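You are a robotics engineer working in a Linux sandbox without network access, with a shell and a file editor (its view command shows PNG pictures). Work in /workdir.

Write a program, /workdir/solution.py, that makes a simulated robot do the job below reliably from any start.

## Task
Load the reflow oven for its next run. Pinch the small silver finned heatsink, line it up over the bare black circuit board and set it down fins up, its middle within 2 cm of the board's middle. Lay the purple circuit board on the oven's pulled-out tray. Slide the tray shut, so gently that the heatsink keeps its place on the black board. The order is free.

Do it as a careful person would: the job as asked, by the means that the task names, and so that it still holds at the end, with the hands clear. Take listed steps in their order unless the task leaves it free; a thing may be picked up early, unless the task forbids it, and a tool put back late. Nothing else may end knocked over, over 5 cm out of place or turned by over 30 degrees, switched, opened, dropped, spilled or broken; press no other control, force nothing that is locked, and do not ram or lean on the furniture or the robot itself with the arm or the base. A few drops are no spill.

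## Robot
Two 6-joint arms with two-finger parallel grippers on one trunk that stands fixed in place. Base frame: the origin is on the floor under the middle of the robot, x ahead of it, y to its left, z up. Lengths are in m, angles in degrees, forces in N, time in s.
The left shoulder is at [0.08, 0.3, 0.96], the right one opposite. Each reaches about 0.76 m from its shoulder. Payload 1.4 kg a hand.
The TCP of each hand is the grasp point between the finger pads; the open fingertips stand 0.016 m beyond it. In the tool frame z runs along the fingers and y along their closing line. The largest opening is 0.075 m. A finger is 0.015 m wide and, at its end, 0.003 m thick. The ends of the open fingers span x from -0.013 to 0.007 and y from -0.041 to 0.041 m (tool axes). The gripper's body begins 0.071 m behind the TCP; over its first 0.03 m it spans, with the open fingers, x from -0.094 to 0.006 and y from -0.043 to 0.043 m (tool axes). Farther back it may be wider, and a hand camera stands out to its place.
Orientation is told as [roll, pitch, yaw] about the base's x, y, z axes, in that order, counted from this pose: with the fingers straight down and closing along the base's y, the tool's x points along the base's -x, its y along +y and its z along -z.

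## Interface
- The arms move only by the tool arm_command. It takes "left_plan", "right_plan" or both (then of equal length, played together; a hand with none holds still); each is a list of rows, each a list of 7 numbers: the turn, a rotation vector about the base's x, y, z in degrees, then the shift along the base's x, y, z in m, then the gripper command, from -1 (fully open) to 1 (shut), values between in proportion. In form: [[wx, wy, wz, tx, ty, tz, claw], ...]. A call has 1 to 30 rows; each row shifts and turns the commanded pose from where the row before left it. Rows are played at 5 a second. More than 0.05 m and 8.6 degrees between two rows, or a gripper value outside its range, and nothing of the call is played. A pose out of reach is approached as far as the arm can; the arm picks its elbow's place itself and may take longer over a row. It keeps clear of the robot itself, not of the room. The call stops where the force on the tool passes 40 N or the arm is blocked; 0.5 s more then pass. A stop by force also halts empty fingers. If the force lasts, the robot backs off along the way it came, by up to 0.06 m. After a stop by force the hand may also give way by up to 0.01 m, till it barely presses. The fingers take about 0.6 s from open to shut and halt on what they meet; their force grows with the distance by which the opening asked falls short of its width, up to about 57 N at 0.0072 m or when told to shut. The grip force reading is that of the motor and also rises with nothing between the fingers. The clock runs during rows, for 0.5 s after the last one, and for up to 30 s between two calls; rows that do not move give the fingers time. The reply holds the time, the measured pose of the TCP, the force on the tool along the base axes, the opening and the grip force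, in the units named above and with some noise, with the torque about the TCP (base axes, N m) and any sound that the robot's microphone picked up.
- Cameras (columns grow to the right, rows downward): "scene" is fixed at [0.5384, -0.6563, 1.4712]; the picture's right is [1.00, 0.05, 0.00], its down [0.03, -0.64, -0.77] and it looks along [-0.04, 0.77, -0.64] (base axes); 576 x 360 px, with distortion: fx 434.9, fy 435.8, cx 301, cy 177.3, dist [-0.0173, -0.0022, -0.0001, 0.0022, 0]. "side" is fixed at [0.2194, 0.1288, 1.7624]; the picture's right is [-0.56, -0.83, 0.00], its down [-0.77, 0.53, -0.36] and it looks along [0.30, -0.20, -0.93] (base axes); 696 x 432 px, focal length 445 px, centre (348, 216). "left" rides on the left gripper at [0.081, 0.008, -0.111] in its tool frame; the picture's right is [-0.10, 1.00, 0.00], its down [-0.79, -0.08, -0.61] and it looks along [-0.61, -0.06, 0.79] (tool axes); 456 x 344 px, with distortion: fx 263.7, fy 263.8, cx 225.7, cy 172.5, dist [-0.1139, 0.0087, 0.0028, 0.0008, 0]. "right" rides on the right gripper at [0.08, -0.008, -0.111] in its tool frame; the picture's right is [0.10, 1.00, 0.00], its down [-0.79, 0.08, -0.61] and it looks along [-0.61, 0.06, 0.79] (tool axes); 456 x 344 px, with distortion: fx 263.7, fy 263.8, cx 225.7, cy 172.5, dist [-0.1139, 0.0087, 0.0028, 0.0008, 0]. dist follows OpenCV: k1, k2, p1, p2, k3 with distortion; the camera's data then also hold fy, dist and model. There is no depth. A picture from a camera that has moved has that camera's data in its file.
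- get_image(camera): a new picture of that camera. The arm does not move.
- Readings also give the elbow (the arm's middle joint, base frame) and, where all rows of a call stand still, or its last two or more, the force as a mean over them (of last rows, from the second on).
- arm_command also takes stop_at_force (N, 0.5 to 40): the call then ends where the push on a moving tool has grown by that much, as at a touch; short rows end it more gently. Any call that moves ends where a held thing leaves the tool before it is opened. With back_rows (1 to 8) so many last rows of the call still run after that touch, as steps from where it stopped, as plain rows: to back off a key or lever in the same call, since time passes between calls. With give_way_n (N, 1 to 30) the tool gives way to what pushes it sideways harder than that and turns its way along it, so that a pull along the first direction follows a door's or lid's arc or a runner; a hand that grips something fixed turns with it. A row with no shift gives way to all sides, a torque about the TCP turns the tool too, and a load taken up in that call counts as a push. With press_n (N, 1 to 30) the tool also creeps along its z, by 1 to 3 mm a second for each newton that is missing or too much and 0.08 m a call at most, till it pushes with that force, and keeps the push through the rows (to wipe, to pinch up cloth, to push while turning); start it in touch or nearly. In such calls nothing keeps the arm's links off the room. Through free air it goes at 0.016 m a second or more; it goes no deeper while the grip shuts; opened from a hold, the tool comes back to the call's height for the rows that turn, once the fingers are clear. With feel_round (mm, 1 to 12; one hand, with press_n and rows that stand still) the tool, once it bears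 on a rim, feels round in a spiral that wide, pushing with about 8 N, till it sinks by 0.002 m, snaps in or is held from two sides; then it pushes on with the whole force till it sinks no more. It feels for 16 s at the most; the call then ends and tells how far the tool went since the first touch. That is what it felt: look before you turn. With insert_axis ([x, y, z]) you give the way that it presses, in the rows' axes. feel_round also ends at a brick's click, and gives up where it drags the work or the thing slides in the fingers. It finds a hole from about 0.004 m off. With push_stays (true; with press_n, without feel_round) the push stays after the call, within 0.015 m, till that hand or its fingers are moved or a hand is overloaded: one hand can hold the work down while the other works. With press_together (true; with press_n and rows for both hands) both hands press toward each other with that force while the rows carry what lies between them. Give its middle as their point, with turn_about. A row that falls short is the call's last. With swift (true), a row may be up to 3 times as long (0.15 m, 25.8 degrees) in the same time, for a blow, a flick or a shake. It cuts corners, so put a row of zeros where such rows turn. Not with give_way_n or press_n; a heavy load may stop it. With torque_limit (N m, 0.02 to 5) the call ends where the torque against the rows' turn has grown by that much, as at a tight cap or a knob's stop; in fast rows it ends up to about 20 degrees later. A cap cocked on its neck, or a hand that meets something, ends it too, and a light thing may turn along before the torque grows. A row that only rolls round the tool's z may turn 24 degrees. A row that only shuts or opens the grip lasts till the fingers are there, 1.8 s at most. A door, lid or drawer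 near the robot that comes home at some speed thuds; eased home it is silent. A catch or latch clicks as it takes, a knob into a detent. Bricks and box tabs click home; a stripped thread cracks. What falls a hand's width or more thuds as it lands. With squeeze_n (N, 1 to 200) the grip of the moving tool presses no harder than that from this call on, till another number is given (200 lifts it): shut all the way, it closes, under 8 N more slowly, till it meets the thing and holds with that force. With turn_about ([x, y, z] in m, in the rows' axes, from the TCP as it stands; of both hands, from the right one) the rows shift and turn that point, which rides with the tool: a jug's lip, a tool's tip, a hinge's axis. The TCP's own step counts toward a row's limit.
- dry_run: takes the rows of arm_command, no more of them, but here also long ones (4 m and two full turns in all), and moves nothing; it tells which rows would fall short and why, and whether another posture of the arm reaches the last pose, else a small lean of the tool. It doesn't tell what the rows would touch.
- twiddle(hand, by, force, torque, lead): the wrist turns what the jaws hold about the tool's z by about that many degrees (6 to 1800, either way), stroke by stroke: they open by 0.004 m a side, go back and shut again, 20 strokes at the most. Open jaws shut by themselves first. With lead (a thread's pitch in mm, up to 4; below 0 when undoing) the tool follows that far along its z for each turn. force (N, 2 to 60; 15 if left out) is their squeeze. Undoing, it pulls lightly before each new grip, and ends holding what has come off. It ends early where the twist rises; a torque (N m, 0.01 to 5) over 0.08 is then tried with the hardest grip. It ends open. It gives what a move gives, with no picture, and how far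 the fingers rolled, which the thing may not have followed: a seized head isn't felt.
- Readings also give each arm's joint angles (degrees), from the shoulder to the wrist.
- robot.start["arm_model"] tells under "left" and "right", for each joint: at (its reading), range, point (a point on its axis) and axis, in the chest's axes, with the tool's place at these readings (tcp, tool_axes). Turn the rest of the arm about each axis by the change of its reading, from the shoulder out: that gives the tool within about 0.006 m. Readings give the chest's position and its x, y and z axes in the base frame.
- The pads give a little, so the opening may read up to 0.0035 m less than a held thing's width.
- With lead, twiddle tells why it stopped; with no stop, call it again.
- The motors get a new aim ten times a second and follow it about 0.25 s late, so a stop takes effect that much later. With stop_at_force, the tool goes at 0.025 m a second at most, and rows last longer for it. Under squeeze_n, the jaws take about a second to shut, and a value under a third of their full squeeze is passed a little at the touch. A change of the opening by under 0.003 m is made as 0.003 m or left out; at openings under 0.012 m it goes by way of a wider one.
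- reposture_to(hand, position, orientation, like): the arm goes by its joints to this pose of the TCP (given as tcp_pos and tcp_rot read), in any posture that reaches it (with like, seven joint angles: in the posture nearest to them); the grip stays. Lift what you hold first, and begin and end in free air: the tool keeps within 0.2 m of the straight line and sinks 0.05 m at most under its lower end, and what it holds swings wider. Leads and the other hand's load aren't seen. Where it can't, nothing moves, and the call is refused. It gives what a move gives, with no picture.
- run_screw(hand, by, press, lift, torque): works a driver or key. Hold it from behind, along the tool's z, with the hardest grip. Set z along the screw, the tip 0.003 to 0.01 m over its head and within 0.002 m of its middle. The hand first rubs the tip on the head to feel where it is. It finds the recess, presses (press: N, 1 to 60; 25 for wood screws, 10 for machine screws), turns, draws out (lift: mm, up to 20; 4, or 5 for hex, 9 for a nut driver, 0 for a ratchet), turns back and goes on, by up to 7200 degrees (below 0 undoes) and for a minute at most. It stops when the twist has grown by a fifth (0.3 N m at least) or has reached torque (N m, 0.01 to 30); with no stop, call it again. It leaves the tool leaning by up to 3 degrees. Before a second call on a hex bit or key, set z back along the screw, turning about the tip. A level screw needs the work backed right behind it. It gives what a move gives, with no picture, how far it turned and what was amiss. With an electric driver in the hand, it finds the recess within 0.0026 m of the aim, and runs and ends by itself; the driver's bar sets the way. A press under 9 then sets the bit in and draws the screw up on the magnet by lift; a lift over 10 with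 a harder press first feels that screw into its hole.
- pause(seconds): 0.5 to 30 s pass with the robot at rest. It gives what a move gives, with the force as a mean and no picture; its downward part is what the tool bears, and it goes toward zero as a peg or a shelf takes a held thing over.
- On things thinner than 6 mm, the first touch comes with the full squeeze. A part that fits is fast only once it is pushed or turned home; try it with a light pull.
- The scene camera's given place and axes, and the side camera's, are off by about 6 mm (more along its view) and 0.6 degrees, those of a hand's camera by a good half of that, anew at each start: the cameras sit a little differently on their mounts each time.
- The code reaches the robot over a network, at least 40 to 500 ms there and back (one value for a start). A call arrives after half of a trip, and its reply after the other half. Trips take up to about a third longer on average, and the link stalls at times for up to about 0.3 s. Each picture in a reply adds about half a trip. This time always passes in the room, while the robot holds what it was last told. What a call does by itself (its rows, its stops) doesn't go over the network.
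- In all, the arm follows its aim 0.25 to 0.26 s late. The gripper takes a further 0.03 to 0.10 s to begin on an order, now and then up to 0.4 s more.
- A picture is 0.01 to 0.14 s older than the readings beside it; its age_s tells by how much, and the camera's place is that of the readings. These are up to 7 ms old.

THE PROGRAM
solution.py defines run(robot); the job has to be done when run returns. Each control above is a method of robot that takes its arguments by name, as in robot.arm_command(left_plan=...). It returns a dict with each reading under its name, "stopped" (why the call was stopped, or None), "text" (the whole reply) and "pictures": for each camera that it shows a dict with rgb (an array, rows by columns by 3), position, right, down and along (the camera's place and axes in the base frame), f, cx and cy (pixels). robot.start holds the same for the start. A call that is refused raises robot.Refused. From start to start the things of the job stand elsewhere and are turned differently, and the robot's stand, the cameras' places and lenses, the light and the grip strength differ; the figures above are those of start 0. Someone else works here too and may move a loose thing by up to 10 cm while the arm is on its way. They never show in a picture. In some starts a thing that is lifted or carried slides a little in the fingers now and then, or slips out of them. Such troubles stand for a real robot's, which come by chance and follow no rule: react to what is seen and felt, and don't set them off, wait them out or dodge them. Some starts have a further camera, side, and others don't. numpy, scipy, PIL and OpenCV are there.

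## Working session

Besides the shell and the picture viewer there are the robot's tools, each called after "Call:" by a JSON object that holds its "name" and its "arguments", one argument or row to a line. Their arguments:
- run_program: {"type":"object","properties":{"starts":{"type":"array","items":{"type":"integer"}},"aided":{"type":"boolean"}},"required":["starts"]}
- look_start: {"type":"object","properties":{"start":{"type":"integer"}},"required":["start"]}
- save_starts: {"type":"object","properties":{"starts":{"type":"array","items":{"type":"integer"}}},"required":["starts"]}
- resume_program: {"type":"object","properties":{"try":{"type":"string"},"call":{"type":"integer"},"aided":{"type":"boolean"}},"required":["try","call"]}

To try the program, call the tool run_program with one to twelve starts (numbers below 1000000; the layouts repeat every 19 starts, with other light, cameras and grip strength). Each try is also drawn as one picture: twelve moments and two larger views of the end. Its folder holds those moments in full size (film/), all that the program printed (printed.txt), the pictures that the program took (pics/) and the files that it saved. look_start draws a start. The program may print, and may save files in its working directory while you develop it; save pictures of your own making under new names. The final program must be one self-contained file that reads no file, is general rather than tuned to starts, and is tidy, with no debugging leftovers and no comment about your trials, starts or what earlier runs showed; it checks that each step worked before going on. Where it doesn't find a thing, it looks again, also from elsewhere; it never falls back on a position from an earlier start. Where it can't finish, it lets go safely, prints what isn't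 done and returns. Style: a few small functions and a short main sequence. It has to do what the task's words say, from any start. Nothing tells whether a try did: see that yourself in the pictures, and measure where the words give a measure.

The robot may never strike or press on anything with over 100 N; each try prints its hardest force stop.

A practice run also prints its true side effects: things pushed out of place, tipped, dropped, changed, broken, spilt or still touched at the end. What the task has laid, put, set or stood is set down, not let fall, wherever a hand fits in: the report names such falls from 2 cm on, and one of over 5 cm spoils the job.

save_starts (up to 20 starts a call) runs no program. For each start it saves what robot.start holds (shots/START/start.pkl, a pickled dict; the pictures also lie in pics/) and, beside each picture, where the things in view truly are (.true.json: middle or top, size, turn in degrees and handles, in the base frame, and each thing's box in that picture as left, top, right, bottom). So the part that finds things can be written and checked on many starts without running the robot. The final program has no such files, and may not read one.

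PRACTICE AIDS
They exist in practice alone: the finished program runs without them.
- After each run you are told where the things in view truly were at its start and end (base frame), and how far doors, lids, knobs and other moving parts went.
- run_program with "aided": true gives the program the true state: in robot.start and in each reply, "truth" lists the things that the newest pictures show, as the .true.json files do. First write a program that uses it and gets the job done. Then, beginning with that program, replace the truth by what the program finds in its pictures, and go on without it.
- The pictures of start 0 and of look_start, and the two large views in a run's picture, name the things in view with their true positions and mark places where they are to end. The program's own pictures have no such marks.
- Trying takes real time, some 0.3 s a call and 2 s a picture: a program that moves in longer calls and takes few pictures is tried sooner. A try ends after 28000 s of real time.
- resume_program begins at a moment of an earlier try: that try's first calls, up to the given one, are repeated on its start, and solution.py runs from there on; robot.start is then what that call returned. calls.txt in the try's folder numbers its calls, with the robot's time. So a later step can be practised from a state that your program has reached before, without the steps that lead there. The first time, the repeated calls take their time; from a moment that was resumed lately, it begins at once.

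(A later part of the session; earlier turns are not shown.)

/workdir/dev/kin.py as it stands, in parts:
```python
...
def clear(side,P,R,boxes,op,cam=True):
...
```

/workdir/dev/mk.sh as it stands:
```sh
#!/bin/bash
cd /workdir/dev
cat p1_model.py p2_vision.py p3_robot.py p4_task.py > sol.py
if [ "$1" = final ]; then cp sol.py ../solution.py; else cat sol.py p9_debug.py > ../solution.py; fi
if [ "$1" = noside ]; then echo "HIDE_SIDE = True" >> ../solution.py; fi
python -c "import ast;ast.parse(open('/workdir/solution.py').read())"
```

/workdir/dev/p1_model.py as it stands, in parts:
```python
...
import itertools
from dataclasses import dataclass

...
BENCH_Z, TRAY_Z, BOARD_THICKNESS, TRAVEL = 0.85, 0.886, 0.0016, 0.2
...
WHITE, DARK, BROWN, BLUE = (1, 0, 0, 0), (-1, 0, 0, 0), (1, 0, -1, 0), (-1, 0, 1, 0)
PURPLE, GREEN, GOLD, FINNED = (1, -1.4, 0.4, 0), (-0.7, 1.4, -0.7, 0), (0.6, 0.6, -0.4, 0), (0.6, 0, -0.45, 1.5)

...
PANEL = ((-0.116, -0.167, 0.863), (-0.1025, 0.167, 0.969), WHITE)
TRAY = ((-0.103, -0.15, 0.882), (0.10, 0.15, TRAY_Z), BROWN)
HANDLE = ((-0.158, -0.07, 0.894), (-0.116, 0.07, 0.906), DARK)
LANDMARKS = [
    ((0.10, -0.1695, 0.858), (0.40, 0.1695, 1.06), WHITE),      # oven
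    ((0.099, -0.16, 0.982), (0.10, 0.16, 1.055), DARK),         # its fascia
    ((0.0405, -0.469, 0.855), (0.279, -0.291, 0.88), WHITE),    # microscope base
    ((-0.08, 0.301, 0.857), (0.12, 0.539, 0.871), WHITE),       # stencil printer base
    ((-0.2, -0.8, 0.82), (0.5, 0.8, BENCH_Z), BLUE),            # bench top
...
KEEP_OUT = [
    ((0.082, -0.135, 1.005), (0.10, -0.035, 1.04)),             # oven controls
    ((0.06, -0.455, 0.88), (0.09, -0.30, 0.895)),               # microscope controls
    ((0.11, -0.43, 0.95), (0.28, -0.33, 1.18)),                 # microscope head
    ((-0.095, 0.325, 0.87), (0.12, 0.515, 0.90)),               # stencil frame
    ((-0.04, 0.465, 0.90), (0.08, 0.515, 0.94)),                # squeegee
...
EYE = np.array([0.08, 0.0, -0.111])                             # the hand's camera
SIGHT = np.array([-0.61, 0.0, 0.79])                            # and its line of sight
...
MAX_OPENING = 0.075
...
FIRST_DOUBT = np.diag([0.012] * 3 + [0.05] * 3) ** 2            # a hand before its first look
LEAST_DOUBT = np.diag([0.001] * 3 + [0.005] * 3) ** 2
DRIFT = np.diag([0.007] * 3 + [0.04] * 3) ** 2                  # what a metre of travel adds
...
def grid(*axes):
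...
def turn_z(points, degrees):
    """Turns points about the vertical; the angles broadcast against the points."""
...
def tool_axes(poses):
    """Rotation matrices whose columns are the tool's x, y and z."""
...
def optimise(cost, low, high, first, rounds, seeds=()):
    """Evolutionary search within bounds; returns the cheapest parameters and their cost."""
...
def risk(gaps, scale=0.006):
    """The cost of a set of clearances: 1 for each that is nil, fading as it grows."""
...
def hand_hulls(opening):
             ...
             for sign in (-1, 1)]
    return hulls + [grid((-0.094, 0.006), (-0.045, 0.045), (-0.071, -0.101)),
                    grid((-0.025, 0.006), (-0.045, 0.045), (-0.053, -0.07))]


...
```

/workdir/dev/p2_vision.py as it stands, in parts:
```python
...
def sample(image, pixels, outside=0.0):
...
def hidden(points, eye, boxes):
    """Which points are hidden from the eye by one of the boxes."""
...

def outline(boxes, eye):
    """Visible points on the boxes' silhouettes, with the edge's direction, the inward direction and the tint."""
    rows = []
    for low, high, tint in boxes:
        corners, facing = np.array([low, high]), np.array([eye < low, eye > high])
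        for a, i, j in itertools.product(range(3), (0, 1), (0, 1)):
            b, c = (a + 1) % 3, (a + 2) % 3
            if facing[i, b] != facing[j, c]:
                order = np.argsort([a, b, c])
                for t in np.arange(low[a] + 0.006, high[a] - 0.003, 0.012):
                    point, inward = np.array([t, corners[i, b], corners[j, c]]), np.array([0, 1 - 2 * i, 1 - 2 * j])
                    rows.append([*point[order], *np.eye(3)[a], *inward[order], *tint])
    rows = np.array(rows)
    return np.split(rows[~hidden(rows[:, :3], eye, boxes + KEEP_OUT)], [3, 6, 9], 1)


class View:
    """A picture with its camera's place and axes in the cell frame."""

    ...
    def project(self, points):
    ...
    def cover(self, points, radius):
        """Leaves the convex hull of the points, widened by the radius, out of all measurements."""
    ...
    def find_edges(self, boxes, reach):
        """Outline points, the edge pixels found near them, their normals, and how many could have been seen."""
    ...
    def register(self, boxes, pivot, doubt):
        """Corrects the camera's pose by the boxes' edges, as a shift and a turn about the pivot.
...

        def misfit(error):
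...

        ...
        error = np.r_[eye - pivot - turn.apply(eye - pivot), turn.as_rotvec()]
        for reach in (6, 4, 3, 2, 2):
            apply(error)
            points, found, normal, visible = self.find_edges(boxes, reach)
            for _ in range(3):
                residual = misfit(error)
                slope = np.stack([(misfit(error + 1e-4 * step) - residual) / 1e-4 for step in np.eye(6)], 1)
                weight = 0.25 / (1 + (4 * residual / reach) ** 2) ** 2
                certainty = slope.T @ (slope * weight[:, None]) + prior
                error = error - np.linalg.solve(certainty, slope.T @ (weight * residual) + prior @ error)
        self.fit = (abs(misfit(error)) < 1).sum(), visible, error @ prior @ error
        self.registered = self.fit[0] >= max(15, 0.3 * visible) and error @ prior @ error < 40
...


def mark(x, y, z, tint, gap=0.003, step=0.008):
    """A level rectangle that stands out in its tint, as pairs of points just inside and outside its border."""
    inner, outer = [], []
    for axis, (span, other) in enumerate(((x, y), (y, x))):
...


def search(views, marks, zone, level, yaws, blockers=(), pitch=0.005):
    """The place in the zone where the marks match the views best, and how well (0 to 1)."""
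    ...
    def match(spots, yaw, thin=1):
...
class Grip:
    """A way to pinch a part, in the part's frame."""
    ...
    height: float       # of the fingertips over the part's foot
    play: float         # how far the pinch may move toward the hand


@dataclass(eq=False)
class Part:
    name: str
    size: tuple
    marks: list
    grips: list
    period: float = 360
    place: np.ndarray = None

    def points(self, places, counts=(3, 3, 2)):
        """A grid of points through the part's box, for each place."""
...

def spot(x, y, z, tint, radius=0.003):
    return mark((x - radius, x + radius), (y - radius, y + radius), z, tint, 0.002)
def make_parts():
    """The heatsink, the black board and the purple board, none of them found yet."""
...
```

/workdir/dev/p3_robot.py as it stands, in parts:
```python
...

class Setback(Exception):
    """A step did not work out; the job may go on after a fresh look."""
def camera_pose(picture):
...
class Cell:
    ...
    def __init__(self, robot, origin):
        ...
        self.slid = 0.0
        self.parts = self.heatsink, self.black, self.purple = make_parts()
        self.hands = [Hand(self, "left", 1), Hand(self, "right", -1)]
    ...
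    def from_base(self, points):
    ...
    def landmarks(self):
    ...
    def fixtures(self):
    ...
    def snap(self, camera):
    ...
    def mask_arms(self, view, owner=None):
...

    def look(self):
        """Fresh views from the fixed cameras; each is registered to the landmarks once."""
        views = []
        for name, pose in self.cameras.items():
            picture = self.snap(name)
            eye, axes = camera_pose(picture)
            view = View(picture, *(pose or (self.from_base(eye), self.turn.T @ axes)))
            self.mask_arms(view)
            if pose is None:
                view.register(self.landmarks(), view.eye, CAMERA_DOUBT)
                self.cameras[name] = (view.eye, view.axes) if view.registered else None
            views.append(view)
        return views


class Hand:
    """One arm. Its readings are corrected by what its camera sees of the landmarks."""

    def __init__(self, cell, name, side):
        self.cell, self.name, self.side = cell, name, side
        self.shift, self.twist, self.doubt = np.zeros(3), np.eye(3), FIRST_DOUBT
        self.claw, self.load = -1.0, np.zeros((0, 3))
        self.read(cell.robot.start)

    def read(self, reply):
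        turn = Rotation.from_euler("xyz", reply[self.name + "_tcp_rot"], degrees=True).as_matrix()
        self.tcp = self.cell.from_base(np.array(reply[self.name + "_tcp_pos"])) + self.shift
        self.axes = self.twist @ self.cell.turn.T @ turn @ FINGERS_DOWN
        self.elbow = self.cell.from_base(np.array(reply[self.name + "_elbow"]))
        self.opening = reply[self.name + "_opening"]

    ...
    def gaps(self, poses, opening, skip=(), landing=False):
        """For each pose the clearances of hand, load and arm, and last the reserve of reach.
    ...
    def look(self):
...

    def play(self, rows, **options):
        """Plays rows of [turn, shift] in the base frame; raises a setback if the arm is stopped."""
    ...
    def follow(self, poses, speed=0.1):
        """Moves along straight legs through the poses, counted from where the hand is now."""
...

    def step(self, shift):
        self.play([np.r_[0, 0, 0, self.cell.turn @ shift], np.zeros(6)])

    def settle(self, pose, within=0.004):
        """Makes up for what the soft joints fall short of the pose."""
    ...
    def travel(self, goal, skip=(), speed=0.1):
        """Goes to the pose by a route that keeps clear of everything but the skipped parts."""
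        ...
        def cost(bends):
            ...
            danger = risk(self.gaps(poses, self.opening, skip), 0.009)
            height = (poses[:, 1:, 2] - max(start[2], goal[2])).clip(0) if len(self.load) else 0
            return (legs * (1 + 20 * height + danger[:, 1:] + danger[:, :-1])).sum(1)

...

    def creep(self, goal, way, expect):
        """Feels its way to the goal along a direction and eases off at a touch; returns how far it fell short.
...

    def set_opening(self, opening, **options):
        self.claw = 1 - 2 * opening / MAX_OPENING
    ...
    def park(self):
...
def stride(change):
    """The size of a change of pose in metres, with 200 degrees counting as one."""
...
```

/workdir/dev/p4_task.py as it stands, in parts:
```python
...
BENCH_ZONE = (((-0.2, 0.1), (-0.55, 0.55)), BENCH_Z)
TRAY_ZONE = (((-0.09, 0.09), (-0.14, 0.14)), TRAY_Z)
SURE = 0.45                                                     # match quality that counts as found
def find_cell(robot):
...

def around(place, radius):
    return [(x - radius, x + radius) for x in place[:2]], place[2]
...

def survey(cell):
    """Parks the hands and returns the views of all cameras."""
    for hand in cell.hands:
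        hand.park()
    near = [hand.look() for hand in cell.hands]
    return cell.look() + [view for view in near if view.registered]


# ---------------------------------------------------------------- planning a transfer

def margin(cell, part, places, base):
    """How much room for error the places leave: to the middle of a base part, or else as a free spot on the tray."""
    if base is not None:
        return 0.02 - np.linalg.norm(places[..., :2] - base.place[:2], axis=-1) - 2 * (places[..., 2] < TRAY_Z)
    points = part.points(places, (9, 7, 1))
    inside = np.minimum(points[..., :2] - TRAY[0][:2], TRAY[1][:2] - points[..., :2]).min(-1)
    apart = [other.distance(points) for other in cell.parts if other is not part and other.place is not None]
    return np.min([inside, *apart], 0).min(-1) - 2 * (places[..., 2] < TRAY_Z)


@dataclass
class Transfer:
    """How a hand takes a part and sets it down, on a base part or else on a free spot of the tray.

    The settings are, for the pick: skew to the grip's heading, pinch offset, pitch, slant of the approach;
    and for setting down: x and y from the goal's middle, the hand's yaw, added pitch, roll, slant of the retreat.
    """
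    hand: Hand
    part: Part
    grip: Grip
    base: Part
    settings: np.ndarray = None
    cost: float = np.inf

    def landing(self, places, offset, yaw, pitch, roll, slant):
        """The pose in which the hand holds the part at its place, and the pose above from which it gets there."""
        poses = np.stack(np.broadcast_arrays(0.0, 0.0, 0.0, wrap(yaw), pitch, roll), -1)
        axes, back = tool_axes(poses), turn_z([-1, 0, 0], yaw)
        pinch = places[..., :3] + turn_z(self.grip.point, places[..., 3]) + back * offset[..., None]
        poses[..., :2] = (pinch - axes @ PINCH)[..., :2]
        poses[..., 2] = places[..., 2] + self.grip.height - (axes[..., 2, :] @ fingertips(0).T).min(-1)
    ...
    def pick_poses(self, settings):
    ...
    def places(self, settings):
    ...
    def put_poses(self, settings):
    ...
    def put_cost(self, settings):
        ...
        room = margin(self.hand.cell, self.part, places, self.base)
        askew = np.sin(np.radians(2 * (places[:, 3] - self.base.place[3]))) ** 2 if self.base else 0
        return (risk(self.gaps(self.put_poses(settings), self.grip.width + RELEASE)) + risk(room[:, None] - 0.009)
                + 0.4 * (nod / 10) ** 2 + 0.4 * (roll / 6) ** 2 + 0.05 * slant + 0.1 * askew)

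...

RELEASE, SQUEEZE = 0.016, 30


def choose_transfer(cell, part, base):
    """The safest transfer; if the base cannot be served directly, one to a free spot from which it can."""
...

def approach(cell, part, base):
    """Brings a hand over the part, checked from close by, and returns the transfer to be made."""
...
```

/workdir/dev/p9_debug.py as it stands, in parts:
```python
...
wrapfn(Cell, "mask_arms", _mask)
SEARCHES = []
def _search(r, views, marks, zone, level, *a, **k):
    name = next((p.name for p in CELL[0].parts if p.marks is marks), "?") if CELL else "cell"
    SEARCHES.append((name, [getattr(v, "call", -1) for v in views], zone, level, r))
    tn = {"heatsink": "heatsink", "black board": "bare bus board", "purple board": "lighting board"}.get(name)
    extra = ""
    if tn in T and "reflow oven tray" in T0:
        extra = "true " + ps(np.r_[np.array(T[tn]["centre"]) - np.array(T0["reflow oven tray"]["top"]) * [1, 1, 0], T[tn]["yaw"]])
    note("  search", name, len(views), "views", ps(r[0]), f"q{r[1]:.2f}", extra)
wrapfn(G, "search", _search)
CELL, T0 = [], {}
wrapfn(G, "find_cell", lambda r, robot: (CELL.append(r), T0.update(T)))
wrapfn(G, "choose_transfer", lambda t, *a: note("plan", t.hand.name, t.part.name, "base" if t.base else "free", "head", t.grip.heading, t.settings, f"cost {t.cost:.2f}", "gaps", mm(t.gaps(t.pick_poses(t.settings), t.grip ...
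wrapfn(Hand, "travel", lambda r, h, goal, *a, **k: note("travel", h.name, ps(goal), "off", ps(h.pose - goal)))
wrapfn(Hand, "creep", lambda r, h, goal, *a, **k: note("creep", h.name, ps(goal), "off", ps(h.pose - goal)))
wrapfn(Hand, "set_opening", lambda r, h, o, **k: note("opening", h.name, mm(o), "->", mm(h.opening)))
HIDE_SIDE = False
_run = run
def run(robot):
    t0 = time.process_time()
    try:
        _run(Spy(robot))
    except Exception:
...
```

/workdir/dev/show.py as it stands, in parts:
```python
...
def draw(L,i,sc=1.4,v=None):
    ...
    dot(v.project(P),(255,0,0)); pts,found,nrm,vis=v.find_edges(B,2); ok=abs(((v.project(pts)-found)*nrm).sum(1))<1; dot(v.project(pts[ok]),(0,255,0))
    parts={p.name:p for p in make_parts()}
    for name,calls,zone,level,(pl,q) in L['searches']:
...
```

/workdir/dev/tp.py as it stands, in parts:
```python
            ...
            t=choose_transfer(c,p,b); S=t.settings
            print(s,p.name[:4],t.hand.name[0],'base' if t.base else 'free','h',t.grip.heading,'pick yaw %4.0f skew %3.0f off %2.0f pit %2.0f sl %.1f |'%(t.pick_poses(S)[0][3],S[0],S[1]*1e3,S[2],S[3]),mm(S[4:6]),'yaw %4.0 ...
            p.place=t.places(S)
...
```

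```bash
cd /workdir/dev && python - <<'E'
s=open('p2_vision.py').read()
a=s.index("def outline("); b=s.index("class View:")
s=s[:a]+'''def outline(boxes, eye):
    """Visible points on the boxes' silhouettes, with the edge's direction, the inward direction and the tint."""
    rows = []
    for low, high, tint in boxes:
        corners, facing = np.array([low, high]), np.array([eye < low, eye > high])
        for a, i, j in itertools.product(range(3), (0, 1), (0, 1)):
            b, c = (a + 1) % 3, (a + 2) % 3
            if facing[i, b] != facing[j, c]:
                away = np.hypot(corners[i, b] - eye[b], corners[j, c] - eye[c])
                first, last = np.arctan2([low[a] + 0.005 - eye[a], high[a] - 0.005 - eye[a]], away)
                order, inward = np.argsort([a, b, c]), np.array([0, 1 - 2 * i, 1 - 2 * j])
                for t in eye[a] + away * np.tan(np.arange(first, last, 0.014)):
                    rows.append([*np.array([t, corners[i, b], corners[j, c]])[order], *np.eye(3)[a], *inward[order], *tint])
    rows = np.array(rows)
    return np.split(rows[~hidden(rows[:, :3], eye, boxes + KEEP_OUT)], [3, 6, 9], 1)


'''+s[b:]
s=s.replace('''            points, found, normal, visible = self.find_edges(boxes, reach)
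            for _ in range(3):''','''            points, found, normal, visible = self.find_edges(boxes, reach)
            noise = np.hypot(0.7, 0.0015 * self.focal[0] / np.linalg.norm(points - self.eye, axis=1))
            for _ in range(3):''')
s=s.replace("weight = 0.25 / (1 + (4 * residual / reach) ** 2) ** 2","weight = 0.15 / noise ** 2 / (1 + (residual / (0.25 * reach + 0.5 * noise)) ** 2) ** 2")
s=s.replace("self.fit = (abs(misfit(error)) < 1).sum(), visible","self.fit = (abs(misfit(error)) < noise).sum(), visible")
s=s.replace("for reach in (6, 4, 3, 2, 2):","for reach in (7, 5, 4, 3, 3):")
s=s.replace('''

def mark(x, y, z''','''
    def measure(self, marks, place, blockers):
        """Fits fine marks near a place, in distance and tilt too.

        Returns where their middle seems to be, the rotation vector from the place's pose to theirs, and the match.
        """
        middle = place[:3] + [0, 0, marks[0][0]]
        pairs = np.hstack([np.dstack([[inner, outer], np.full((2, len(inner)), z - marks[0][0])])
                           for z, _, inner, outer in marks])
        pairs, tints = turn_z(pairs, place[3]), np.vstack([[tint] * len(inner) for _, tint, inner, _ in marks])
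        visible = ((sample(self.free, self.project(middle + pairs)) > 0.99)
                   & ~hidden(middle + pairs, self.eye, blockers)).all(0)
        if visible.mean() < 0.35:
            return middle, np.zeros(3), 0.0
        pairs, tints = pairs[:, visible], tints[visible]
        slides = np.array([(1, 0, 0), (0, 1, 0), (middle - self.eye) / np.linalg.norm(middle - self.eye)])

        def cost(fits):
            turns = Rotation.from_rotvec(fits[:, 3:]).as_matrix().transpose(0, 2, 1)
            points = (middle + fits[:, :3] @ slides)[:, None, None] + pairs @ turns[:, None]
            colours = sample(self.image, self.project(points))
            contrast = ((colours[:, 0] - colours[:, 1]) * tints).sum(-1)
            return 3 * (fits[:, 3:5] ** 2).sum(1) + 20 * fits[:, 2] ** 2 - np.tanh(contrast / 0.2).mean(1)

        play = np.array([0.007, 0.007, 0.02, 0.015, 0.015, 0.15])
        fit, _ = optimise(cost, -play, play, 2400, 6, [np.zeros(6)])
        play = np.array([0.002, 0.002, 0.008, 0.07, 0.07, 0.04])
        fit, least = optimise(cost, fit - play, fit + play, 800, 12, [fit])
        return middle + fit[:3] @ slides, fit[3:], -least


def mark(x, y, z''')
a=s.index("@dataclass(eq=False)")
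s=s[:a]+s[a:].replace("    marks: list\n","    marks: list         # to find it by\n    details: list       # to measure it by from nearby\n")
a=s.index("def spot(")
s=s[:a]+'''def disc(x, y, z, tint, gap, count):
    """A round spot of 2.8 mm radius, given as a mark is."""
    ring = turn_z([1, 0, 0], np.arange(count) * 360 / count)[:, :2]
    return z, tint, (x, y) + (0.0028 - gap) * ring, (x, y) + (0.0028 + gap) * ring


def make_heatsink():
    top, fins = 0.022, np.linspace(-0.02425, 0.02425, 10)
    flanks, ends = grid(fins, np.linspace(-0.016, 0.016, 4)), grid(fins, (-0.0188, 0.0188))
    details = [(top, WHITE, flanks, flanks + (step, 0)) for step in (-0.0022, 0.0022)]
    details += [(top, WHITE, ends, ends * (1, 1.13))] * 2
    grips = [Grip((0, 0, 0), heading, 0.04, 0.064, 0.007, 0.012) for heading in (0, 180)]
    grips += [Grip((0, 0, 0), heading, 0.05, 0.072, 0.007, 0.008) for heading in (90, 270)]
    marks = [mark((-0.025, 0.025), (-0.02, 0.02), top, FINNED, 0.0035, 0.004)]
    return Part("heatsink", (0.05, 0.04, top), marks, details, grips, 180)


def make_boards():
    top, corners = BOARD_THICKNESS, grid((-0.04, 0.04), (-0.025, 0.025))
    pads, fine_pads = ([disc(x, y, top, GOLD, *fineness) for x, y in corners] for fineness in ((0.0022, 4), (0.0011, 12)))
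    rows = [((-0.0135, 0.0135), y) for y in ((0.012, 0.018), (-0.018, -0.012))]
    black = Part("black board", (0.09, 0.06, top),
                 pads + [mark(*row, top, GOLD, 0.0025) for row in rows] +
                 [mark((-0.045, 0.045), (-0.03, 0.03), top, DARK, 0.002, 0.01),
                  mark((-0.032, 0.017), (-0.028, -0.02), top, GOLD, 0.002, 0.012)],
                 fine_pads + [mark(*row, top, GOLD, 0.0012, 0.004) for row in rows], [])
    block = (-0.032, 0.017), (0.0175, 0.0275), 0.0135, GREEN
    purple = Part("purple board", (0.09, 0.06, 0.014),
                  pads + [mark((-0.045, 0.045), (-0.03, 0.03), top, PURPLE, 0.0025), mark(*block, 0.004, 0.005),
                          mark((-0.031, 0.017), (-0.027, -0.017), top, GOLD, 0.002, 0.012)] +
                  [disc(x, 0.008, 0.013, WHITE, 0.0022, 4) for x in (0.022, 0.033)],
                  fine_pads + [disc(0.032, -0.018, top, GOLD, 0.0011, 8), mark(*block, 0.0012, 0.007)],
                  [Grip((-0.006, 0.0225, 0), heading, 0.01, 0.032, 0.004, 0.012) for heading in (0, 180)] +
                  [Grip((-0.038, -0.0025, 0), heading, 0.008, 0.032, 0.003, 0.004) for heading in (90, 270)])
    return black, purple
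'''
open('p2_vision.py','w').write(s)
s=open('p1_model.py').read()
s=s.replace('''    return hulls + [grid((-0.094, 0.006), (-0.045, 0.045), (-0.071, -0.101)),
                    grid((-0.025, 0.006), (-0.045, 0.045), (-0.053, -0.07))]''','''    return hulls + [grid((-0.094, 0.003), (-0.045, 0.045), (-0.069, -0.101))]''')
s=s.replace("TRAY = ((-0.103, -0.15, 0.882), (0.10, 0.15, TRAY_Z), BROWN)","TRAY = ((-0.103, -0.15, 0.882), (0.102, 0.15, TRAY_Z), BROWN)")
open('p1_model.py','w').write(s)
s=open('p3_robot.py').read()
s=s.replace("self.parts = self.heatsink, self.black, self.purple = make_parts()","self.parts = self.heatsink, self.black, self.purple = make_heatsink(), *make_boards()")
open('p3_robot.py','w').write(s)
s=open('show.py').read()
s=s.replace("parts={p.name:p for p in make_parts()}","parts={p.name:p for p in (make_heatsink(),*make_boards())}")
open('show.py','w').write(s)
E
./mk.sh; cat > tm.py <<'E'
from show import *
import time
np.set_printoptions(suppress=True,precision=1,linewidth=200)
parts={p.name:p for p in (make_heatsink(),*make_boards())}
FIX=LANDMARKS+KEEP_OUT+[PANEL,TRAY,HANDLE]
for r in sys.argv[1:]:
    L=loadrun(r)
    for name,calls,zone,level,(pl,q) in L['searches']:
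        if len(calls)==1 and name in parts:
            v=getview(L,calls[0]); out=[]; t0=time.time()
            for k in range(2):
                m,t,qq=v.measure(parts[name].details,pl,FIX); out.append(f'{(m-pl[:3]-[0,0,parts[name].details[0][0]])*1e3} {np.degrees(t)} q{qq:.2f}')
            print(r,calls[0],name[:4],f'q{q:.2f}',' | '.join(out),f'{(time.time()-t0)/2:.1f}s')
E
python tm.py 005_start10 005_start1
```

```text
005_start10 9 purp q0.78 [-1.7 -0.7  1.8] [-0.1 -0.7  0. ] q0.79 | [-1.6 -0.7  1.8] [ 0.  -0.6 -0. ] q0.79 0.2s
005_start10 22 blac q0.30 [ 0.5  1.2 -1.3] [ 2.1  0.6 -3.2] q0.44 | [ 0.6  1.3 -1.3] [ 1.9  0.7 -3.4] q0.44 0.1s
005_start10 40 purp q0.40 [ 4.3 -1.8 -1.8] [-0.4  0.9  0.9] q0.78 | [ 4.7 -1.7 -2.2] [-0.6  0.8  0.5] q0.78 0.1s
005_start10 40 blac q0.72 [ 1.7 -0.3 -1.6] [-1.5  0.7 -2.4] q0.65 | [ 1.8 -0.4 -1.7] [-1.5  0.8 -2.5] q0.65 0.1s
005_start10 54 heat q0.38 [-1.3 -2.1  0.2] [-1.4  0.6 -2.2] q0.17 | [-1.1 -2.1  0.1] [-1.3  0.6 -2.1] q0.17 0.2s
005_start10 59 heat q0.89 [ 4.3 -0.7 -2.6] [ 0.9 -1.   1.2] q0.82 | [ 4.5 -0.7 -2.7] [ 0.9 -1.1  1.3] q0.82 0.2s
005_start10 75 blac q0.36 [-1.5 -1.8  0.8] [ 1.8 -2.5 -0.8] q0.64 | [-1.6 -1.8  0.8] [ 1.8 -2.4 -0.7] q0.64 0.1s
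005_start10 95 heat q0.70 [-1.4 -5.2  2.2] [ 1.8 -0.7 -0.2] q0.75 | [-1.5 -5.4  2.4] [ 1.7 -0.7 -0.3] q0.76 0.2s
005_start10 95 blac q0.39 [ 2.8 -0.7  0.8] [ 0.1 -1.5 -2.6] q0.41 | [ 2.6 -1.1  1. ] [ 0.1 -1.5 -2.7] q0.41 0.1s
005_start1 9 purp q0.64 [-3.1  7.3  9. ] [-0.7  1.1 -0.5] q0.70 | [-3.1  7.3  8.9] [-0.6  1.2 -0.5] q0.70 0.1s
005_start1 24 blac q0.36 [-5.3  4.7  4.6] [ 0.9  1.1 -1.1] q0.68 | [-5.6  5.   4.8] [ 0.9  1.  -1. ] q0.68 0.0s
005_start1 42 purp q0.51 [-4.   5.8 11.1] [-0.4  2.2 -7.4] q0.51 | [-3.7  5.8 10.9] [-0.5  2.1 -7.6] q0.51 0.1s
005_start1 42 blac q0.73 [-6.8  7.6  7.2] [-0.3  2.3 -1.1] q0.68 | [-7.2  8.   7.5] [-0.3  2.3 -1. ] q0.68 0.1s
005_start1 51 heat q0.99 [-1.  -1.7  1.9] [-0.5  0.3 -0.5] q0.70 | [-0.7 -1.2  1.5] [-0.4  0.2 -0.6] q0.70 0.2s
005_start1 65 blac q0.68 [-1.1 -2.7  1.4] [0.1 0.6 1. ] q0.77 | [-1.2 -2.8  1.5] [-0.   0.6  1. ] q0.77 0.1s
005_start1 88 heat q0.81 [-7.7 -7.   2.5] [-0.3  0.4  1.8] q0.50 | [-7.7 -6.9  2.4] [-0.3  0.4  1.7] q0.50 0.2s
005_start1 88 blac q0.49 [ 0.2 -2.2  0.8] [0.2 0.4 0.6] q0.43 | [ 0.2 -2.2  0.8] [0.3 0.5 0.7] q0.43 0.1s
```

```bash
cd /workdir/dev && python - <<'E'
s=open('p1_model.py').read()
s=s.replace("PURPLE, GREEN, GOLD, FINNED = (1, -1.4, 0.4, 0), (-0.7, 1.4, -0.7, 0), (0.6, 0.6, -0.4, 0), (0.6, 0, -0.45, 1.5)",
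"PURPLE, GREEN, YELLOW = (1, -1.4, 0.4, 0), (-0.7, 1.4, -0.7, 0), (1, 0.4, -1, 0)\nGOLD, FINNED = (0.6, 0.6, -0.4, 0), (0.6, 0, -0.45, 1.5)")
s=s.replace("LEAST_DOUBT = np.diag([0.001] * 3 + [0.005] * 3) ** 2","LEAST_DOUBT = np.diag([0.002] * 3 + [0.008] * 3) ** 2")
open('p1_model.py','w').write(s)
s=open('p2_vision.py').read()
s=s.replace("pads, fine_pads = ([disc(x, y, top, GOLD, *fineness) for x, y in corners] for fineness in ((0.0022, 4), (0.0011, 12)))",
"pads = [disc(x, y, top, GOLD, 0.0022, 4) for x, y in corners]\n    fine_pads = [disc(x, y, top, YELLOW, 0.0011, 12) for x, y in corners]")
s=s.replace("[mark(*row, top, GOLD, 0.0012, 0.004) for row in rows]","[mark(*row, top, YELLOW, 0.0012, 0.004) for row in rows]").replace("disc(0.032, -0.018, top, GOLD, 0.0011, 8)","disc(0.032, -0.018, top, YELLOW, 0.0011, 8)")
s=s.replace('''    details += [(top, WHITE, ends, ends * (1, 1.13))] * 2
''','''    outermost = grid(fins[[0, -1]], np.linspace(-0.016, 0.016, 16))
    details += [(top, WHITE, ends, ends * (1, 1.13))] * 2 + [(top, WHITE, outermost, outermost * (11 / 9, 1))]
''')
s=s.replace("if visible.mean() < 0.35:","if visible.mean() < 0.45:")
s=s.replace("    period: float = 360\n    place: np.ndarray = None\n","    period: float = 360\n    place: np.ndarray = None\n    lookalikes: list = field(default_factory=list)      # boxes where a close look did not find it\n")
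open('p2_vision.py','w').write(s)
s=open('p1_model.py').read()
s=s.replace("from dataclasses import dataclass","from dataclasses import dataclass, field")
open('p1_model.py','w').write(s)

s=open('p3_robot.py').read()
s=s.replace("        self.claw, self.load = -1.0, np.zeros((0, 3))\n","        self.claw, self.load, self.poor_views = -1.0, NO_LOAD, []\n")
s=s.replace("class Setback(Exception):","NO_LOAD = np.zeros((0, 3))\n\n\nclass Setback(Exception):")
a=s.index("    def look(self):\n        picture = self.cell.snap"); b=s.index("    def play(")
s=s[:a]+'''    def look(self):
        """A view from the hand's camera, registered to the landmarks."""
        picture = self.cell.snap(self.name)
        eye, axes = camera_pose(picture)
        lever = self.cell.from_base(eye) + self.shift - self.tcp
        view = View(picture, self.tcp + self.twist @ lever, self.twist @ self.cell.turn.T @ axes)
        self.cell.mask_arms(view, self)
        self.correct(*view.register(self.cell.landmarks(), self.tcp, self.doubt + LEAST_DOUBT))
        return view

    def correct(self, error, doubt):
        turn = Rotation.from_rotvec(error[3:]).as_matrix()
        self.shift, self.twist, self.doubt = self.shift + error[:3], turn @ self.twist, doubt
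        self.tcp, self.axes = self.tcp + error[:3], turn @ self.axes

    def level(self, view, point, tilt, height):
        """Corrects hand and view by a level surface of known height that seemed to lie at this point and tilt.

        Returns where the point lies after that.
        """
        lever, doubt = point - self.tcp, self.doubt + LEAST_DOUBT
        slope = np.vstack([[0, 0, 1, lever[1], -lever[0], 0], np.eye(6)[3:5]])
        gain = doubt @ slope.T @ np.linalg.inv(slope @ doubt @ slope.T + np.diag([0.001, 0.025, 0.025]) ** 2)
        error = gain @ np.r_[height - point[2], -tilt[:2]]
        turn = Rotation.from_rotvec(error[3:]).as_matrix()
        view.eye, view.axes = self.tcp + error[:3] + turn @ (view.eye - self.tcp), turn @ view.axes
        self.correct(error, doubt - gain @ slope @ doubt)
        return self.tcp + turn @ lever

'''+s[b:]
a=s.index("    def step("); b=s.index("    def settle(")
s=s[:a]+s[b:]
s=s.replace('''            height = (poses[:, 1:, 2] - max(start[2], goal[2])).clip(0) if len(self.load) else 0
            return (legs * (1 + 20 * height + danger[:, 1:] + danger[:, :-1])).sum(1)''','''            if len(self.load):      # carried low and over the bench, in case it slips
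                danger += 20 * (poses[..., 2] - BENCH_Z).clip(0) + 100 * (-0.15 - poses[..., 0]).clip(0)
            return (legs * (1 + danger[:, 1:] + danger[:, :-1])).sum(1)''')
a=s.index("    def creep("); b=s.index("    def set_opening(")
s=s[:a]+'''    def creep(self, goal, way, give, step=0.004, speed=0.012):
        """Feels its way to the goal along a direction, step by step.

        A touch shows as command that does not turn into motion. Stops when that adds up to give, and returns it.
        """
        way, wound = np.array(way, float), 0.0
        while wound < give:
            gap = goal - self.pose
            ahead = gap[:3] @ way
            if ahead < 0.001:
                break
            length, before = np.clip(ahead, step / 2, step), self.tcp
            aside = (gap - np.r_[ahead * way, 0, 0, 0]) * (0.5 if wound < 0.003 else 0.2)
            self.follow([self.pose + aside + np.r_[length * way, 0, 0, 0]], speed)
            moved = (self.tcp - before) @ way
            wound = 0.0 if moved > 0.6 * length else wound + length - moved
        return wound

    def move_by(self, shift, speed=0.05):
        self.follow([self.pose + np.r_[shift, 0, 0, 0]], speed)

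'''+s[b:]
open('p3_robot.py','w').write(s)

s=open('p4_task.py').read()
a=s.index("def around("); b=s.index("# ---------------------------------------------------------------- planning")
s=s[:a]+'''def survey(cell):
    """Parks the hands and returns the views of all cameras."""
    for hand in cell.hands:
        hand.park()
    near = [hand.look() for hand in cell.hands]
    return cell.look() + [view for view in near if view.registered]


def locate(cell, part, views, skip_lookalikes=True):
    """Searches the tray and the bench for the part and notes its place; tells whether it was seen."""
    blockers = cell.fixtures() + (part.lookalikes if skip_lookalikes else [])
    zones = [TRAY_ZONE] if part is cell.black else [TRAY_ZONE, BENCH_ZONE]
    results = [search(views, part.marks, *zone, np.arange(0, part.period, 12.0), blockers) for zone in zones]
    place, quality = max(results, key=lambda result: result[1])
    if quality >= SURE:
        part.place = place
    return quality >= SURE


def measure(hand, part, view):
    """Measures the part from close by, near where it is thought to be; tells whether it is there."""
    fixtures, (x, y, level, _) = hand.cell.fixtures(), part.place
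    zone = (x - 0.025, x + 0.025), (y - 0.025, y + 0.025)
    guesses = [part.place, search([view], part.marks, zone, level, np.arange(0, part.period, 12.0), fixtures)[0]]
    fits = [(*view.measure(part.details, guess, fixtures), guess[3]) for guess in guesses]
    middle, turn, quality, yaw = max(fits, key=lambda fit: fit[2])
    if quality >= SURE:
        middle = hand.level(view, middle, turn, level + part.details[0][0])
        turned = (yaw + np.degrees(turn[2]) - part.place[3] + part.period / 2) % part.period - part.period / 2
        part.place = np.r_[middle[:2], level, part.place[3] + turned]
    return quality >= SURE


def shade(cell, points, eyes):
    """The share of the points that is hidden from each eye."""
    return hidden(np.broadcast_to(points, (len(eyes), *points.shape)), eyes[:, None], cell.fixtures()).mean(1)


def viewpoint(hand, points, distance, near, weight):
    """A pose, not far from a given one, from which the hand's camera has the points below its fingers; its cost."""
    target = points.mean(0)

    def cost(free):
        poses = np.c_[free, np.zeros(len(free))]
        axes = tool_axes(poses)
        eyes = poses[:, :3] + axes @ EYE
        span = np.linalg.norm(target - eyes, axis=1)
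        sight = np.einsum("ni,nij->nj", target - eyes, axes) / span[:, None]
        below = np.degrees(np.arctan2(-SIGHT[0], SIGHT[2]) - np.arctan2(-sight[:, 0], sight[:, 2]))
        depression = np.degrees(np.arcsin((eyes[:, 2] - target[2]) / span))
        tried = sum(np.exp(-((eyes - eye) ** 2).sum(1) / 0.06 ** 2) for eye in hand.poor_views)
        return (risk(hand.gaps(poses, hand.opening), 0.009) + ((below - 14) / 12) ** 2 + (sight[:, 1] / 0.25) ** 2
                + (np.maximum(42 - depression, 0) / 20) ** 2 + (3 * (span / distance - 1)) ** 2
                + 3 * shade(hand.cell, points, eyes) + 2 * tried + weight * stride(poses - near))

    low, high = np.r_[target + [-0.3, -0.3, 0.05], -110, 0], np.r_[target + [0.1, 0.3, 0.3], 110, 60]
    best, least = optimise(cost, low, high, 800, 12, [near[:5] + [0, 0, 0.02, 0, 0]])
    return np.r_[best, 0], least


def bring(hand, pose):
    """Takes one hand to a pose, with the other out of its way."""
    for other in hand.cell.hands:
        if other is not hand:
            other.park()
    hand.travel(pose)


def peer(cell, points, distance, weight):
    """Brings the better placed hand over the points; returns it and its view."""
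    options = [(*viewpoint(hand, points, distance, hand.pose, weight), hand) for hand in cell.hands]
    pose, _, hand = min(options, key=lambda option: option[1])
    bring(hand, pose)
    return hand, hand.look()


def find(cell, part, views):
    """Finds the part in the given views, or else looks for it from nearer by."""
    if locate(cell, part, views):
        return
    spots = [(0, -0.06, TRAY_Z), (0, 0.06, TRAY_Z)]
    if part is not cell.black:
        spots += [(-0.08, y, BENCH_Z) for y in (-0.24, -0.42, 0.24, 0.42)] + [(-0.17, 0, BENCH_Z)]
    last = part.place[:3] if part.place is not None else (-0.08, 0.3 if part is cell.purple else -0.3, BENCH_Z)
    for spot in sorted(spots, key=lambda point: np.linalg.norm(np.subtract(point, last))):
        hand, view = peer(cell, spot + grid((-0.03, 0.03), (-0.03, 0.03), (0.01,)), 0.26, 0.5)
        if locate(cell, part, [view], skip_lookalikes=False):
            return
        hand.poor_views.append(view.eye)
    raise Setback(f"the {part.name} is nowhere to be seen")


def not_there(hand, part, view):
    """Notes that a close look did not show the part, and gives up the step."""
    hand.poor_views.append(view.eye)
    part.lookalikes.append((part.place[:3] - 0.02, part.place[:3] + 0.025))
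    raise Setback(f"the {part.name} is not where it seemed to be")


'''+s[b:]
s=s.replace("RELEASE, SQUEEZE = 0.016, 30\n\n\n","")
s=s.replace("def margin(cell,","RELEASE = 0.02                                                  # how much the fingers open to let go\nSQUEEZE = 30\n\n\ndef margin(cell,")
s=s.replace("self.grip.width + RELEASE","self.grip.release")
s=s.replace('''        askew = np.sin(np.radians(2 * (places[:, 3] - self.base.place[3]))) ** 2 if self.base else 0
        return (risk(self.gaps(self.put_poses(settings), self.grip.release)) + risk(room[:, None] - 0.009)
                + 0.4 * (nod / 10) ** 2 + 0.4 * (roll / 6) ** 2 + 0.05 * slant + 0.1 * askew)''','''        poses = self.put_poses(settings)
        cost = risk(self.gaps(poses, self.grip.release)) + risk(room[:, None] - 0.009)
        if self.base:       # best square to the base, and with the base in sight
            eyes = poses[1][:, :3] + tool_axes(poses[1]) @ EYE
            cost += 0.1 * np.sin(np.radians(2 * (places[:, 3] - self.base.place[3]))) ** 2
            cost += 0.4 * shade(self.hand.cell, self.base.points(self.base.place, (2, 2, 1)), eyes)
        return cost + 0.4 * (nod / 10) ** 2 + 0.4 * (roll / 6) ** 2 + 0.05 * slant''')
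s=s.replace("RELEASE = 0.02                                                  # how much the fingers open to let go\nSQUEEZE = 30\n\n\n","")
a=s.index("def approach(")
s=s[:a]+'''DOWN, UP, INWARD = (0, 0, -1), (0, 0, 1), (1, 0, 0)


def approach(cell, part, base):
    """Brings a hand over the part, checked from close by, and returns the transfer to be made."""
    for _ in range(3):
        transfer, planned = choose_transfer(cell, part, base), part.place
        hand, above = transfer.hand, transfer.pick_poses(transfer.settings)[1]
        bring(hand, viewpoint(hand, part.points(planned, (2, 2, 2)), 0.19, above, 5)[0])
        view = hand.look()
        if not measure(hand, part, view):
            not_there(hand, part, view)
        if stride(part.place - planned) < 0.03 and transfer.can_pick():
            return transfer
    raise Setback(f"the {part.name} does not stay where it was seen")


def lower(hand, pose, depth):
    """Lowers the hand to a pose, and up to depth beyond it unless it touches; tells whether it got there."""
    share = min(0.015 / max(hand.tcp[2] - pose[2], 1e-3), 1)
    hand.follow([pose + share * (hand.pose - pose)], 0.05)
    wound = hand.creep(pose + [0, 0, 0.005, 0, 0, 0], DOWN, 0.016)
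    if wound < 0.006:
        wound = hand.creep(pose - [0, 0, depth, 0, 0, 0], DOWN, 0.006)
    if wound > 0.004:
        hand.move_by([0, 0, wound])
    return hand.tcp[2] - pose[2]


def rise(hand, pose, above):
    """Leaves a landing by the way it came, straight up at first."""
    hand.creep(hand.pose + [0, 0, 0.008, 0, 0, 0], UP, 0.04, 0.008, 0.03)
    hand.move_by(0.8 * (above - pose)[:3])


def pick(transfer):
    hand, part, grip = transfer.hand, transfer.part, transfer.grip
    hand.set_opening(grip.opening)
    hand.travel(transfer.pick_poses(transfer.settings)[1])
    seen = part.place
    if measure(hand, part, hand.look()) and stride(part.place - seen) > 0.03:
        raise Setback(f"the {part.name} has moved")
    pose, above = transfer.pick_poses(transfer.settings)
    hand.settle(above, 0.003)
    if lower(hand, pose, 0.001) > 0.006:
        raise Setback(f"the fingers did not get down beside the {part.name}")
    hand.set_opening(0, squeeze_n=30)
    if abs(hand.opening - grip.width) > 0.005:
        raise Setback(f"the fingers closed to {hand.opening:.3f} m, not on the {part.name}")
    square = transfer.pick_poses(transfer.settings * np.r_[0, np.ones(9)])[0]
    hand.load = (part.points(part.place) - square[:3]) @ tool_axes(square)
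    rise(hand, pose, above)
    check_hold(transfer)


def check_hold(transfer):
    if transfer.hand.opening < transfer.grip.width - 0.006:
        transfer.hand.load = NO_LOAD
        raise Setback(f"the {transfer.part.name} slipped out of the fingers")


def set_down(transfer, pose, above):
    """Lowers the part from above till it bears, lets go and withdraws."""
    hand = transfer.hand
    hand.settle(above, 0.003)
    if lower(hand, pose, 0.015) > 0.02:
        raise Setback(f"the {transfer.part.name} met something on its way down")
    check_hold(transfer)
    hand.load = NO_LOAD
    hand.set_opening(transfer.grip.release)
    rise(hand, pose, above)
    hand.set_opening(MAX_OPENING)


def put(cell, transfer):
    hand, part = transfer.hand, transfer.part
    for _ in range(4):
        hand.travel(transfer.put_poses(transfer.settings)[1], [part], 0.07)
        check_hold(transfer)
        view = hand.look()
        if not measure(hand, cell.black, view):
            locate(cell, cell.black, [view] + cell.look())
        pose, above = transfer.plan().put_poses(transfer.settings)
        if not transfer.can_put():
            raise Setback(f"there is no room to set the {part.name} down")
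        if stride(above - hand.pose) < 0.025:
            set_down(transfer, pose, above)
            part.place = transfer.places(transfer.settings)
            return
    raise Setback(f"the place for the {part.name} keeps changing")


def inspect(cell, part):
    """Measures a part on the tray, and the black board with it."""
    hand, view = peer(cell, part.points(part.place, (2, 2, 2)), 0.19, 4)
    if not measure(hand, part, view):
        not_there(hand, part, view)
    view.cover(part.points(part.place, (2, 2, 2)), 0.001)
    measure(hand, cell.black, view)


def recover(cell, transfer):
    """Puts back whatever is still held, opens the fingers and lifts the hands clear."""
    if transfer and len(transfer.hand.load):
        try:
            check_hold(transfer)
            pose, above = transfer.pick_poses(transfer.settings)
            transfer.hand.travel(above, [transfer.part], 0.07)
            set_down(transfer, pose, above)
        except Setback as setback:
            print(f"While putting it back: {setback}.")
    for hand in cell.hands:
        if len(hand.load):
            hand.creep(hand.pose - [0, 0, 0.12, 0, 0, 0], DOWN, 0.016)
            hand.load = NO_LOAD
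        if hand.claw > -1:
            hand.set_opening(min(hand.opening + 0.02, MAX_OPENING))
            hand.creep(hand.pose + [0, 0, 0.035, 0, 0, 0], UP, 0.04, 0.012, 0.04)
            hand.set_opening(MAX_OPENING)


def load(cell, part, base=None):
    """Gets the part onto its base, or else onto a free spot of the tray; tells whether it is there."""
    transfer = None
    for _ in range(8):
        try:
            recover(cell, transfer)
            views = survey(cell)
            find(cell, cell.black, views)
            find(cell, part, views)
            if margin(cell, part, part.place, base) < 0.005:
                transfer = approach(cell, part, base)
                pick(transfer)
                put(cell, transfer)
            inspect(cell, part)
            if margin(cell, part, part.place, base) >= 0.005:
                return True
        except Setback as setback:
            print(f"Looking again: {setback}.")
    recover(cell, transfer)
    return False


def push_tray(cell):
    """Pushes the panel slowly with closed fingers, and eases it home till it goes no farther."""
    hand, start = cell.hands[0], cell.slid

    def push_poses(settings, slid):
        y, z, yaw, pitch = settings.T
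        poses = np.stack(np.broadcast_arrays(PANEL[0][0] + slid, y, z, yaw, pitch, 0), -1)
        poses[..., :3] -= tool_axes(poses) @ [-0.003, 0, 0.019]
        return poses

    def cost(settings):
        total = (((settings - [0.06, 0.94, -10, 75]) / [0.1, 0.02, 30, 15]) ** 2).sum(1)
        for cell.slid in (TRAVEL, start):
            total += risk(hand.gaps(push_poses(settings, cell.slid), 0, cell.parts, True))
        return total

    settings, _ = optimise(cost, (0.02, 0.92, -40, 50), (0.13, 0.95, 20, 85), 300, 8)
    bring(hand, push_poses(settings, start - 0.04))
    hand.look()
    hand.set_opening(0, squeeze_n=10)
    hand.settle(push_poses(settings, start - 0.02))
    hand.creep(push_poses(settings, TRAVEL - 0.012), INWARD, 0.1, 0.01, 0.025)
    hand.creep(push_poses(settings, TRAVEL + 0.06), INWARD, 0.02, 0.004, 0.004)
    cell.slid = TRAVEL
    hand.creep(push_poses(settings, TRAVEL - 0.05), (-1, 0, 0), 0.15, 0.02, 0.06)


def shut_tray(cell):
    """Shuts the tray and checks that it is home; tells whether it is."""
    marks = [mark((-0.158, -0.146), (-0.06, 0.06), 0.9, DARK, 0.004), mark(*zip(PANEL[0][:2], PANEL[1]), PANEL[1][2], WHITE, 0.004, 0.02)]
    for part in cell.parts:
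        part.place = None
    for _ in range(3):
        try:
            push_tray(cell)
        except Setback as setback:
            print(f"Looking again: {setback}.")
            cell.hands[0].move_by([-0.04, 0, 0])
        place, quality = search(survey(cell), marks, ((0, TRAVEL + 0.01), (0, 0)), 0, np.array([0, 0.5]), LANDMARKS)
        if quality > 0.3:
            cell.slid = min(place[0], TRAVEL)
        if cell.slid > TRAVEL - 0.006:
            return True
    return False


def run(robot):
    cell = find_cell(robot)
    if cell is None:
        print("Not done: the oven was not found.")
        return
    done = load(cell, cell.purple) and load(cell, cell.heatsink, cell.black) and shut_tray(cell)
    for hand in cell.hands:
        hand.park()
    print("Done." if done else "Not done.")
'''
open('p4_task.py','w').write(s)
s=open('p2_vision.py').read()
s=s.replace("    play: float         # how far the pinch may move toward the hand\n","""    play: float         # how far the pinch may move toward the hand

    @property
    def release(self):
        return self.width + 0.02
""")
open('p2_vision.py','w').write(s)

s=open('p9_debug.py').read()
s=s.replace("t.grip.width + RELEASE","t.grip.release")
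a=s.index("SEARCHES = []"); b=s.index("CELL, T0")
s=s[:a]+'''SEARCHES = []
def tru(name):
    tn = {"heatsink": "heatsink", "black board": "bare bus board", "purple board": "lighting board"}.get(name)
    if tn in T and "reflow oven tray" in T0:
        return "true " + ps(np.r_[np.array(T[tn]["centre"]) - np.array(T0["reflow oven tray"]["top"]) * [1, 1, 0], T[tn]["yaw"]])
    return ""
def _search(r, views, marks, zone, level, *a, **k):
    name = next((p.name for p in CELL[0].parts if p.marks is marks), "?") if CELL else "cell"
    SEARCHES.append((name, [getattr(v, "call", -1) for v in views], zone, level, r))
    if len(views) > 1 or zone[0][1] - zone[0][0] > 0.1:
        note("  search", name[:5], len(views), "views", ps(r[0]), f"q{r[1]:.2f}", tru(name))
wrapfn(G, "search", _search)
FITS = []
wrapfn(View, "measure", lambda r, v, *a: FITS.append(r))
def _measure(r, hand, part, view):
    m, t, q = max(FITS[-2:], key=lambda f: f[2])
    note("  measure", part.name[:5], r, f"q{q:.2f} dz", mm(m[2] - part.place[2] - part.details[0][0]), np.degrees(t[:2]).round(1), ps(part.place), tru(part.name))
wrapfn(G, "measure", _measure)
_print = print
def print(*a):
    _print(*a); note("PRINT", *a)
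'''+s[b:]
s=s.replace('''wrapfn(Hand, "creep", lambda r, h, goal, *a, **k: note("creep", h.name, ps(goal), "off", ps(h.pose - goal)))''','''wrapfn(Hand, "creep", lambda r, h, goal, way, *a, **k: note("creep", h.name, way, "off", ps(h.pose - goal), "wound", mm(r)))
wrapfn(G, "lower", lambda r, h, pose, depth: note("lower", h.name, ps(pose), "off", ps(h.pose - pose)))''')
open('p9_debug.py','w').write(s)
E
./mk.sh; python tm.py 005_start10 005_start1 | cut -c1-75; sed -i 's/t.grip.width+RELEASE/t.grip.release/' tp.py; python tp.py 0 5 13
```

```text
005_start10 9 purp q0.78 [-1.7 -0.7  1.9] [ 0.1 -0.6  0.1] q0.80 | [-1.6 -0
005_start10 22 blac q0.30 [-12.6  -0.8   2.4] [-1.2  1.1  8.7] q0.42 | [-12
005_start10 40 purp q0.40 [ 4.4 -1.6 -2. ] [-0.6  0.8  0.5] q0.78 | [ 4.5 -
005_start10 40 blac q0.72 [ 0.8  0.6 -1. ] [-1.2  0.7 -2.3] q0.59 | [ 1.2  
005_start10 54 heat q0.38 [-5.1 -6.5  5.5] [-0.8 -0.6 -2.8] q0.22 | [-5.  -
005_start10 59 heat q0.89 [ 4.3 -0.7 -2.7] [ 0.9 -0.9  1.3] q0.84 | [ 4.6 -
005_start10 75 blac q0.36 [-1.5 -1.6  0.7] [ 1.9 -2.5 -0.8] q0.57 | [-1.6 -
005_start10 95 heat q0.70 [-1.4 -5.3  2.2] [ 1.6 -0.7 -0.3] q0.76 | [-1.4 -
005_start10 95 blac q0.39 [ 2.5 -1.   1.1] [ 0.3 -1.4 -2.3] q0.32 | [ 2.6 -
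005_start1 9 purp q0.64 [-3.1  7.1  8.9] [-0.6  0.8 -0.3] q0.71 | [-3.   7.
005_start1 24 blac q0.36 [0. 0. 0.] [0. 0. 0.] q0.00 | [0. 0. 0.] [0. 0. 0.
005_start1 42 purp q0.51 [-3.7  5.9 11. ] [-0.5  2.5 -7.6] q0.51 | [-3.6  5
005_start1 42 blac q0.73 [-7.1  7.8  7.4] [-0.1  2.1 -1. ] q0.62 | [-7.1  7
005_start1 51 heat q0.99 [-0.5 -1.   1.3] [-0.2  0.4 -0.1] q0.71 | [-0.9 -1
005_start1 65 blac q0.68 [-1.4 -2.9  1.6] [-0.   0.4  0.9] q0.72 | [-1.5 -2
005_start1 88 heat q0.81 [-3.9 -3.5  2.6] [-0.2  0.2  1.6] q0.50 | [-3.2 -3
005_start1 88 blac q0.49 [-0.1 -2.4  1.1] [0.1 0.3 0.4] q0.36 | [-0.  -2.4 
0 purp l free h 90 pick yaw  -80 skew   1 off  2 pit 46 sl 0.1 | [-9 69] yaw  -45 nod  3 roll  1 sl 0.6 cost 1.32 12 11 room 28 0.8s
0 heat r base h 270 pick yaw   35 skew  15 off  8 pit 52 sl 1.0 | [-7 -2] yaw   50 nod  7 roll -3 sl 1.0 cost 4.60 7 7 room 13 0.8s
5 purp l free h 90 pick yaw  -49 skew  -0 off  4 pit 31 sl 0.7 | [-26  75] yaw  -47 nod  3 roll  0 sl 0.9 cost 1.19 14 14 room 23 0.8s
5 heat r base h 90 pick yaw    6 skew   1 off  8 pit 51 sl 0.4 | [-7  1] yaw   47 nod  3 roll -5 sl 0.2 cost 2.91 15 7 room 12 0.8s
13 purp l free h 0 pick yaw  -47 skew  12 off  1 pit 31 sl 0.8 | [-16  90] yaw   -2 nod  1 roll -0 sl 0.4 cost 1.50 15 15 room 29 0.8s
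13 heat r base h 0 pick yaw  -29 skew   1 off 12 pit 58 sl 0.5 | [-5 -5] yaw   57 nod  3 roll -3 sl 0.6 cost 2.25 14 12 room 13 0.8s
```

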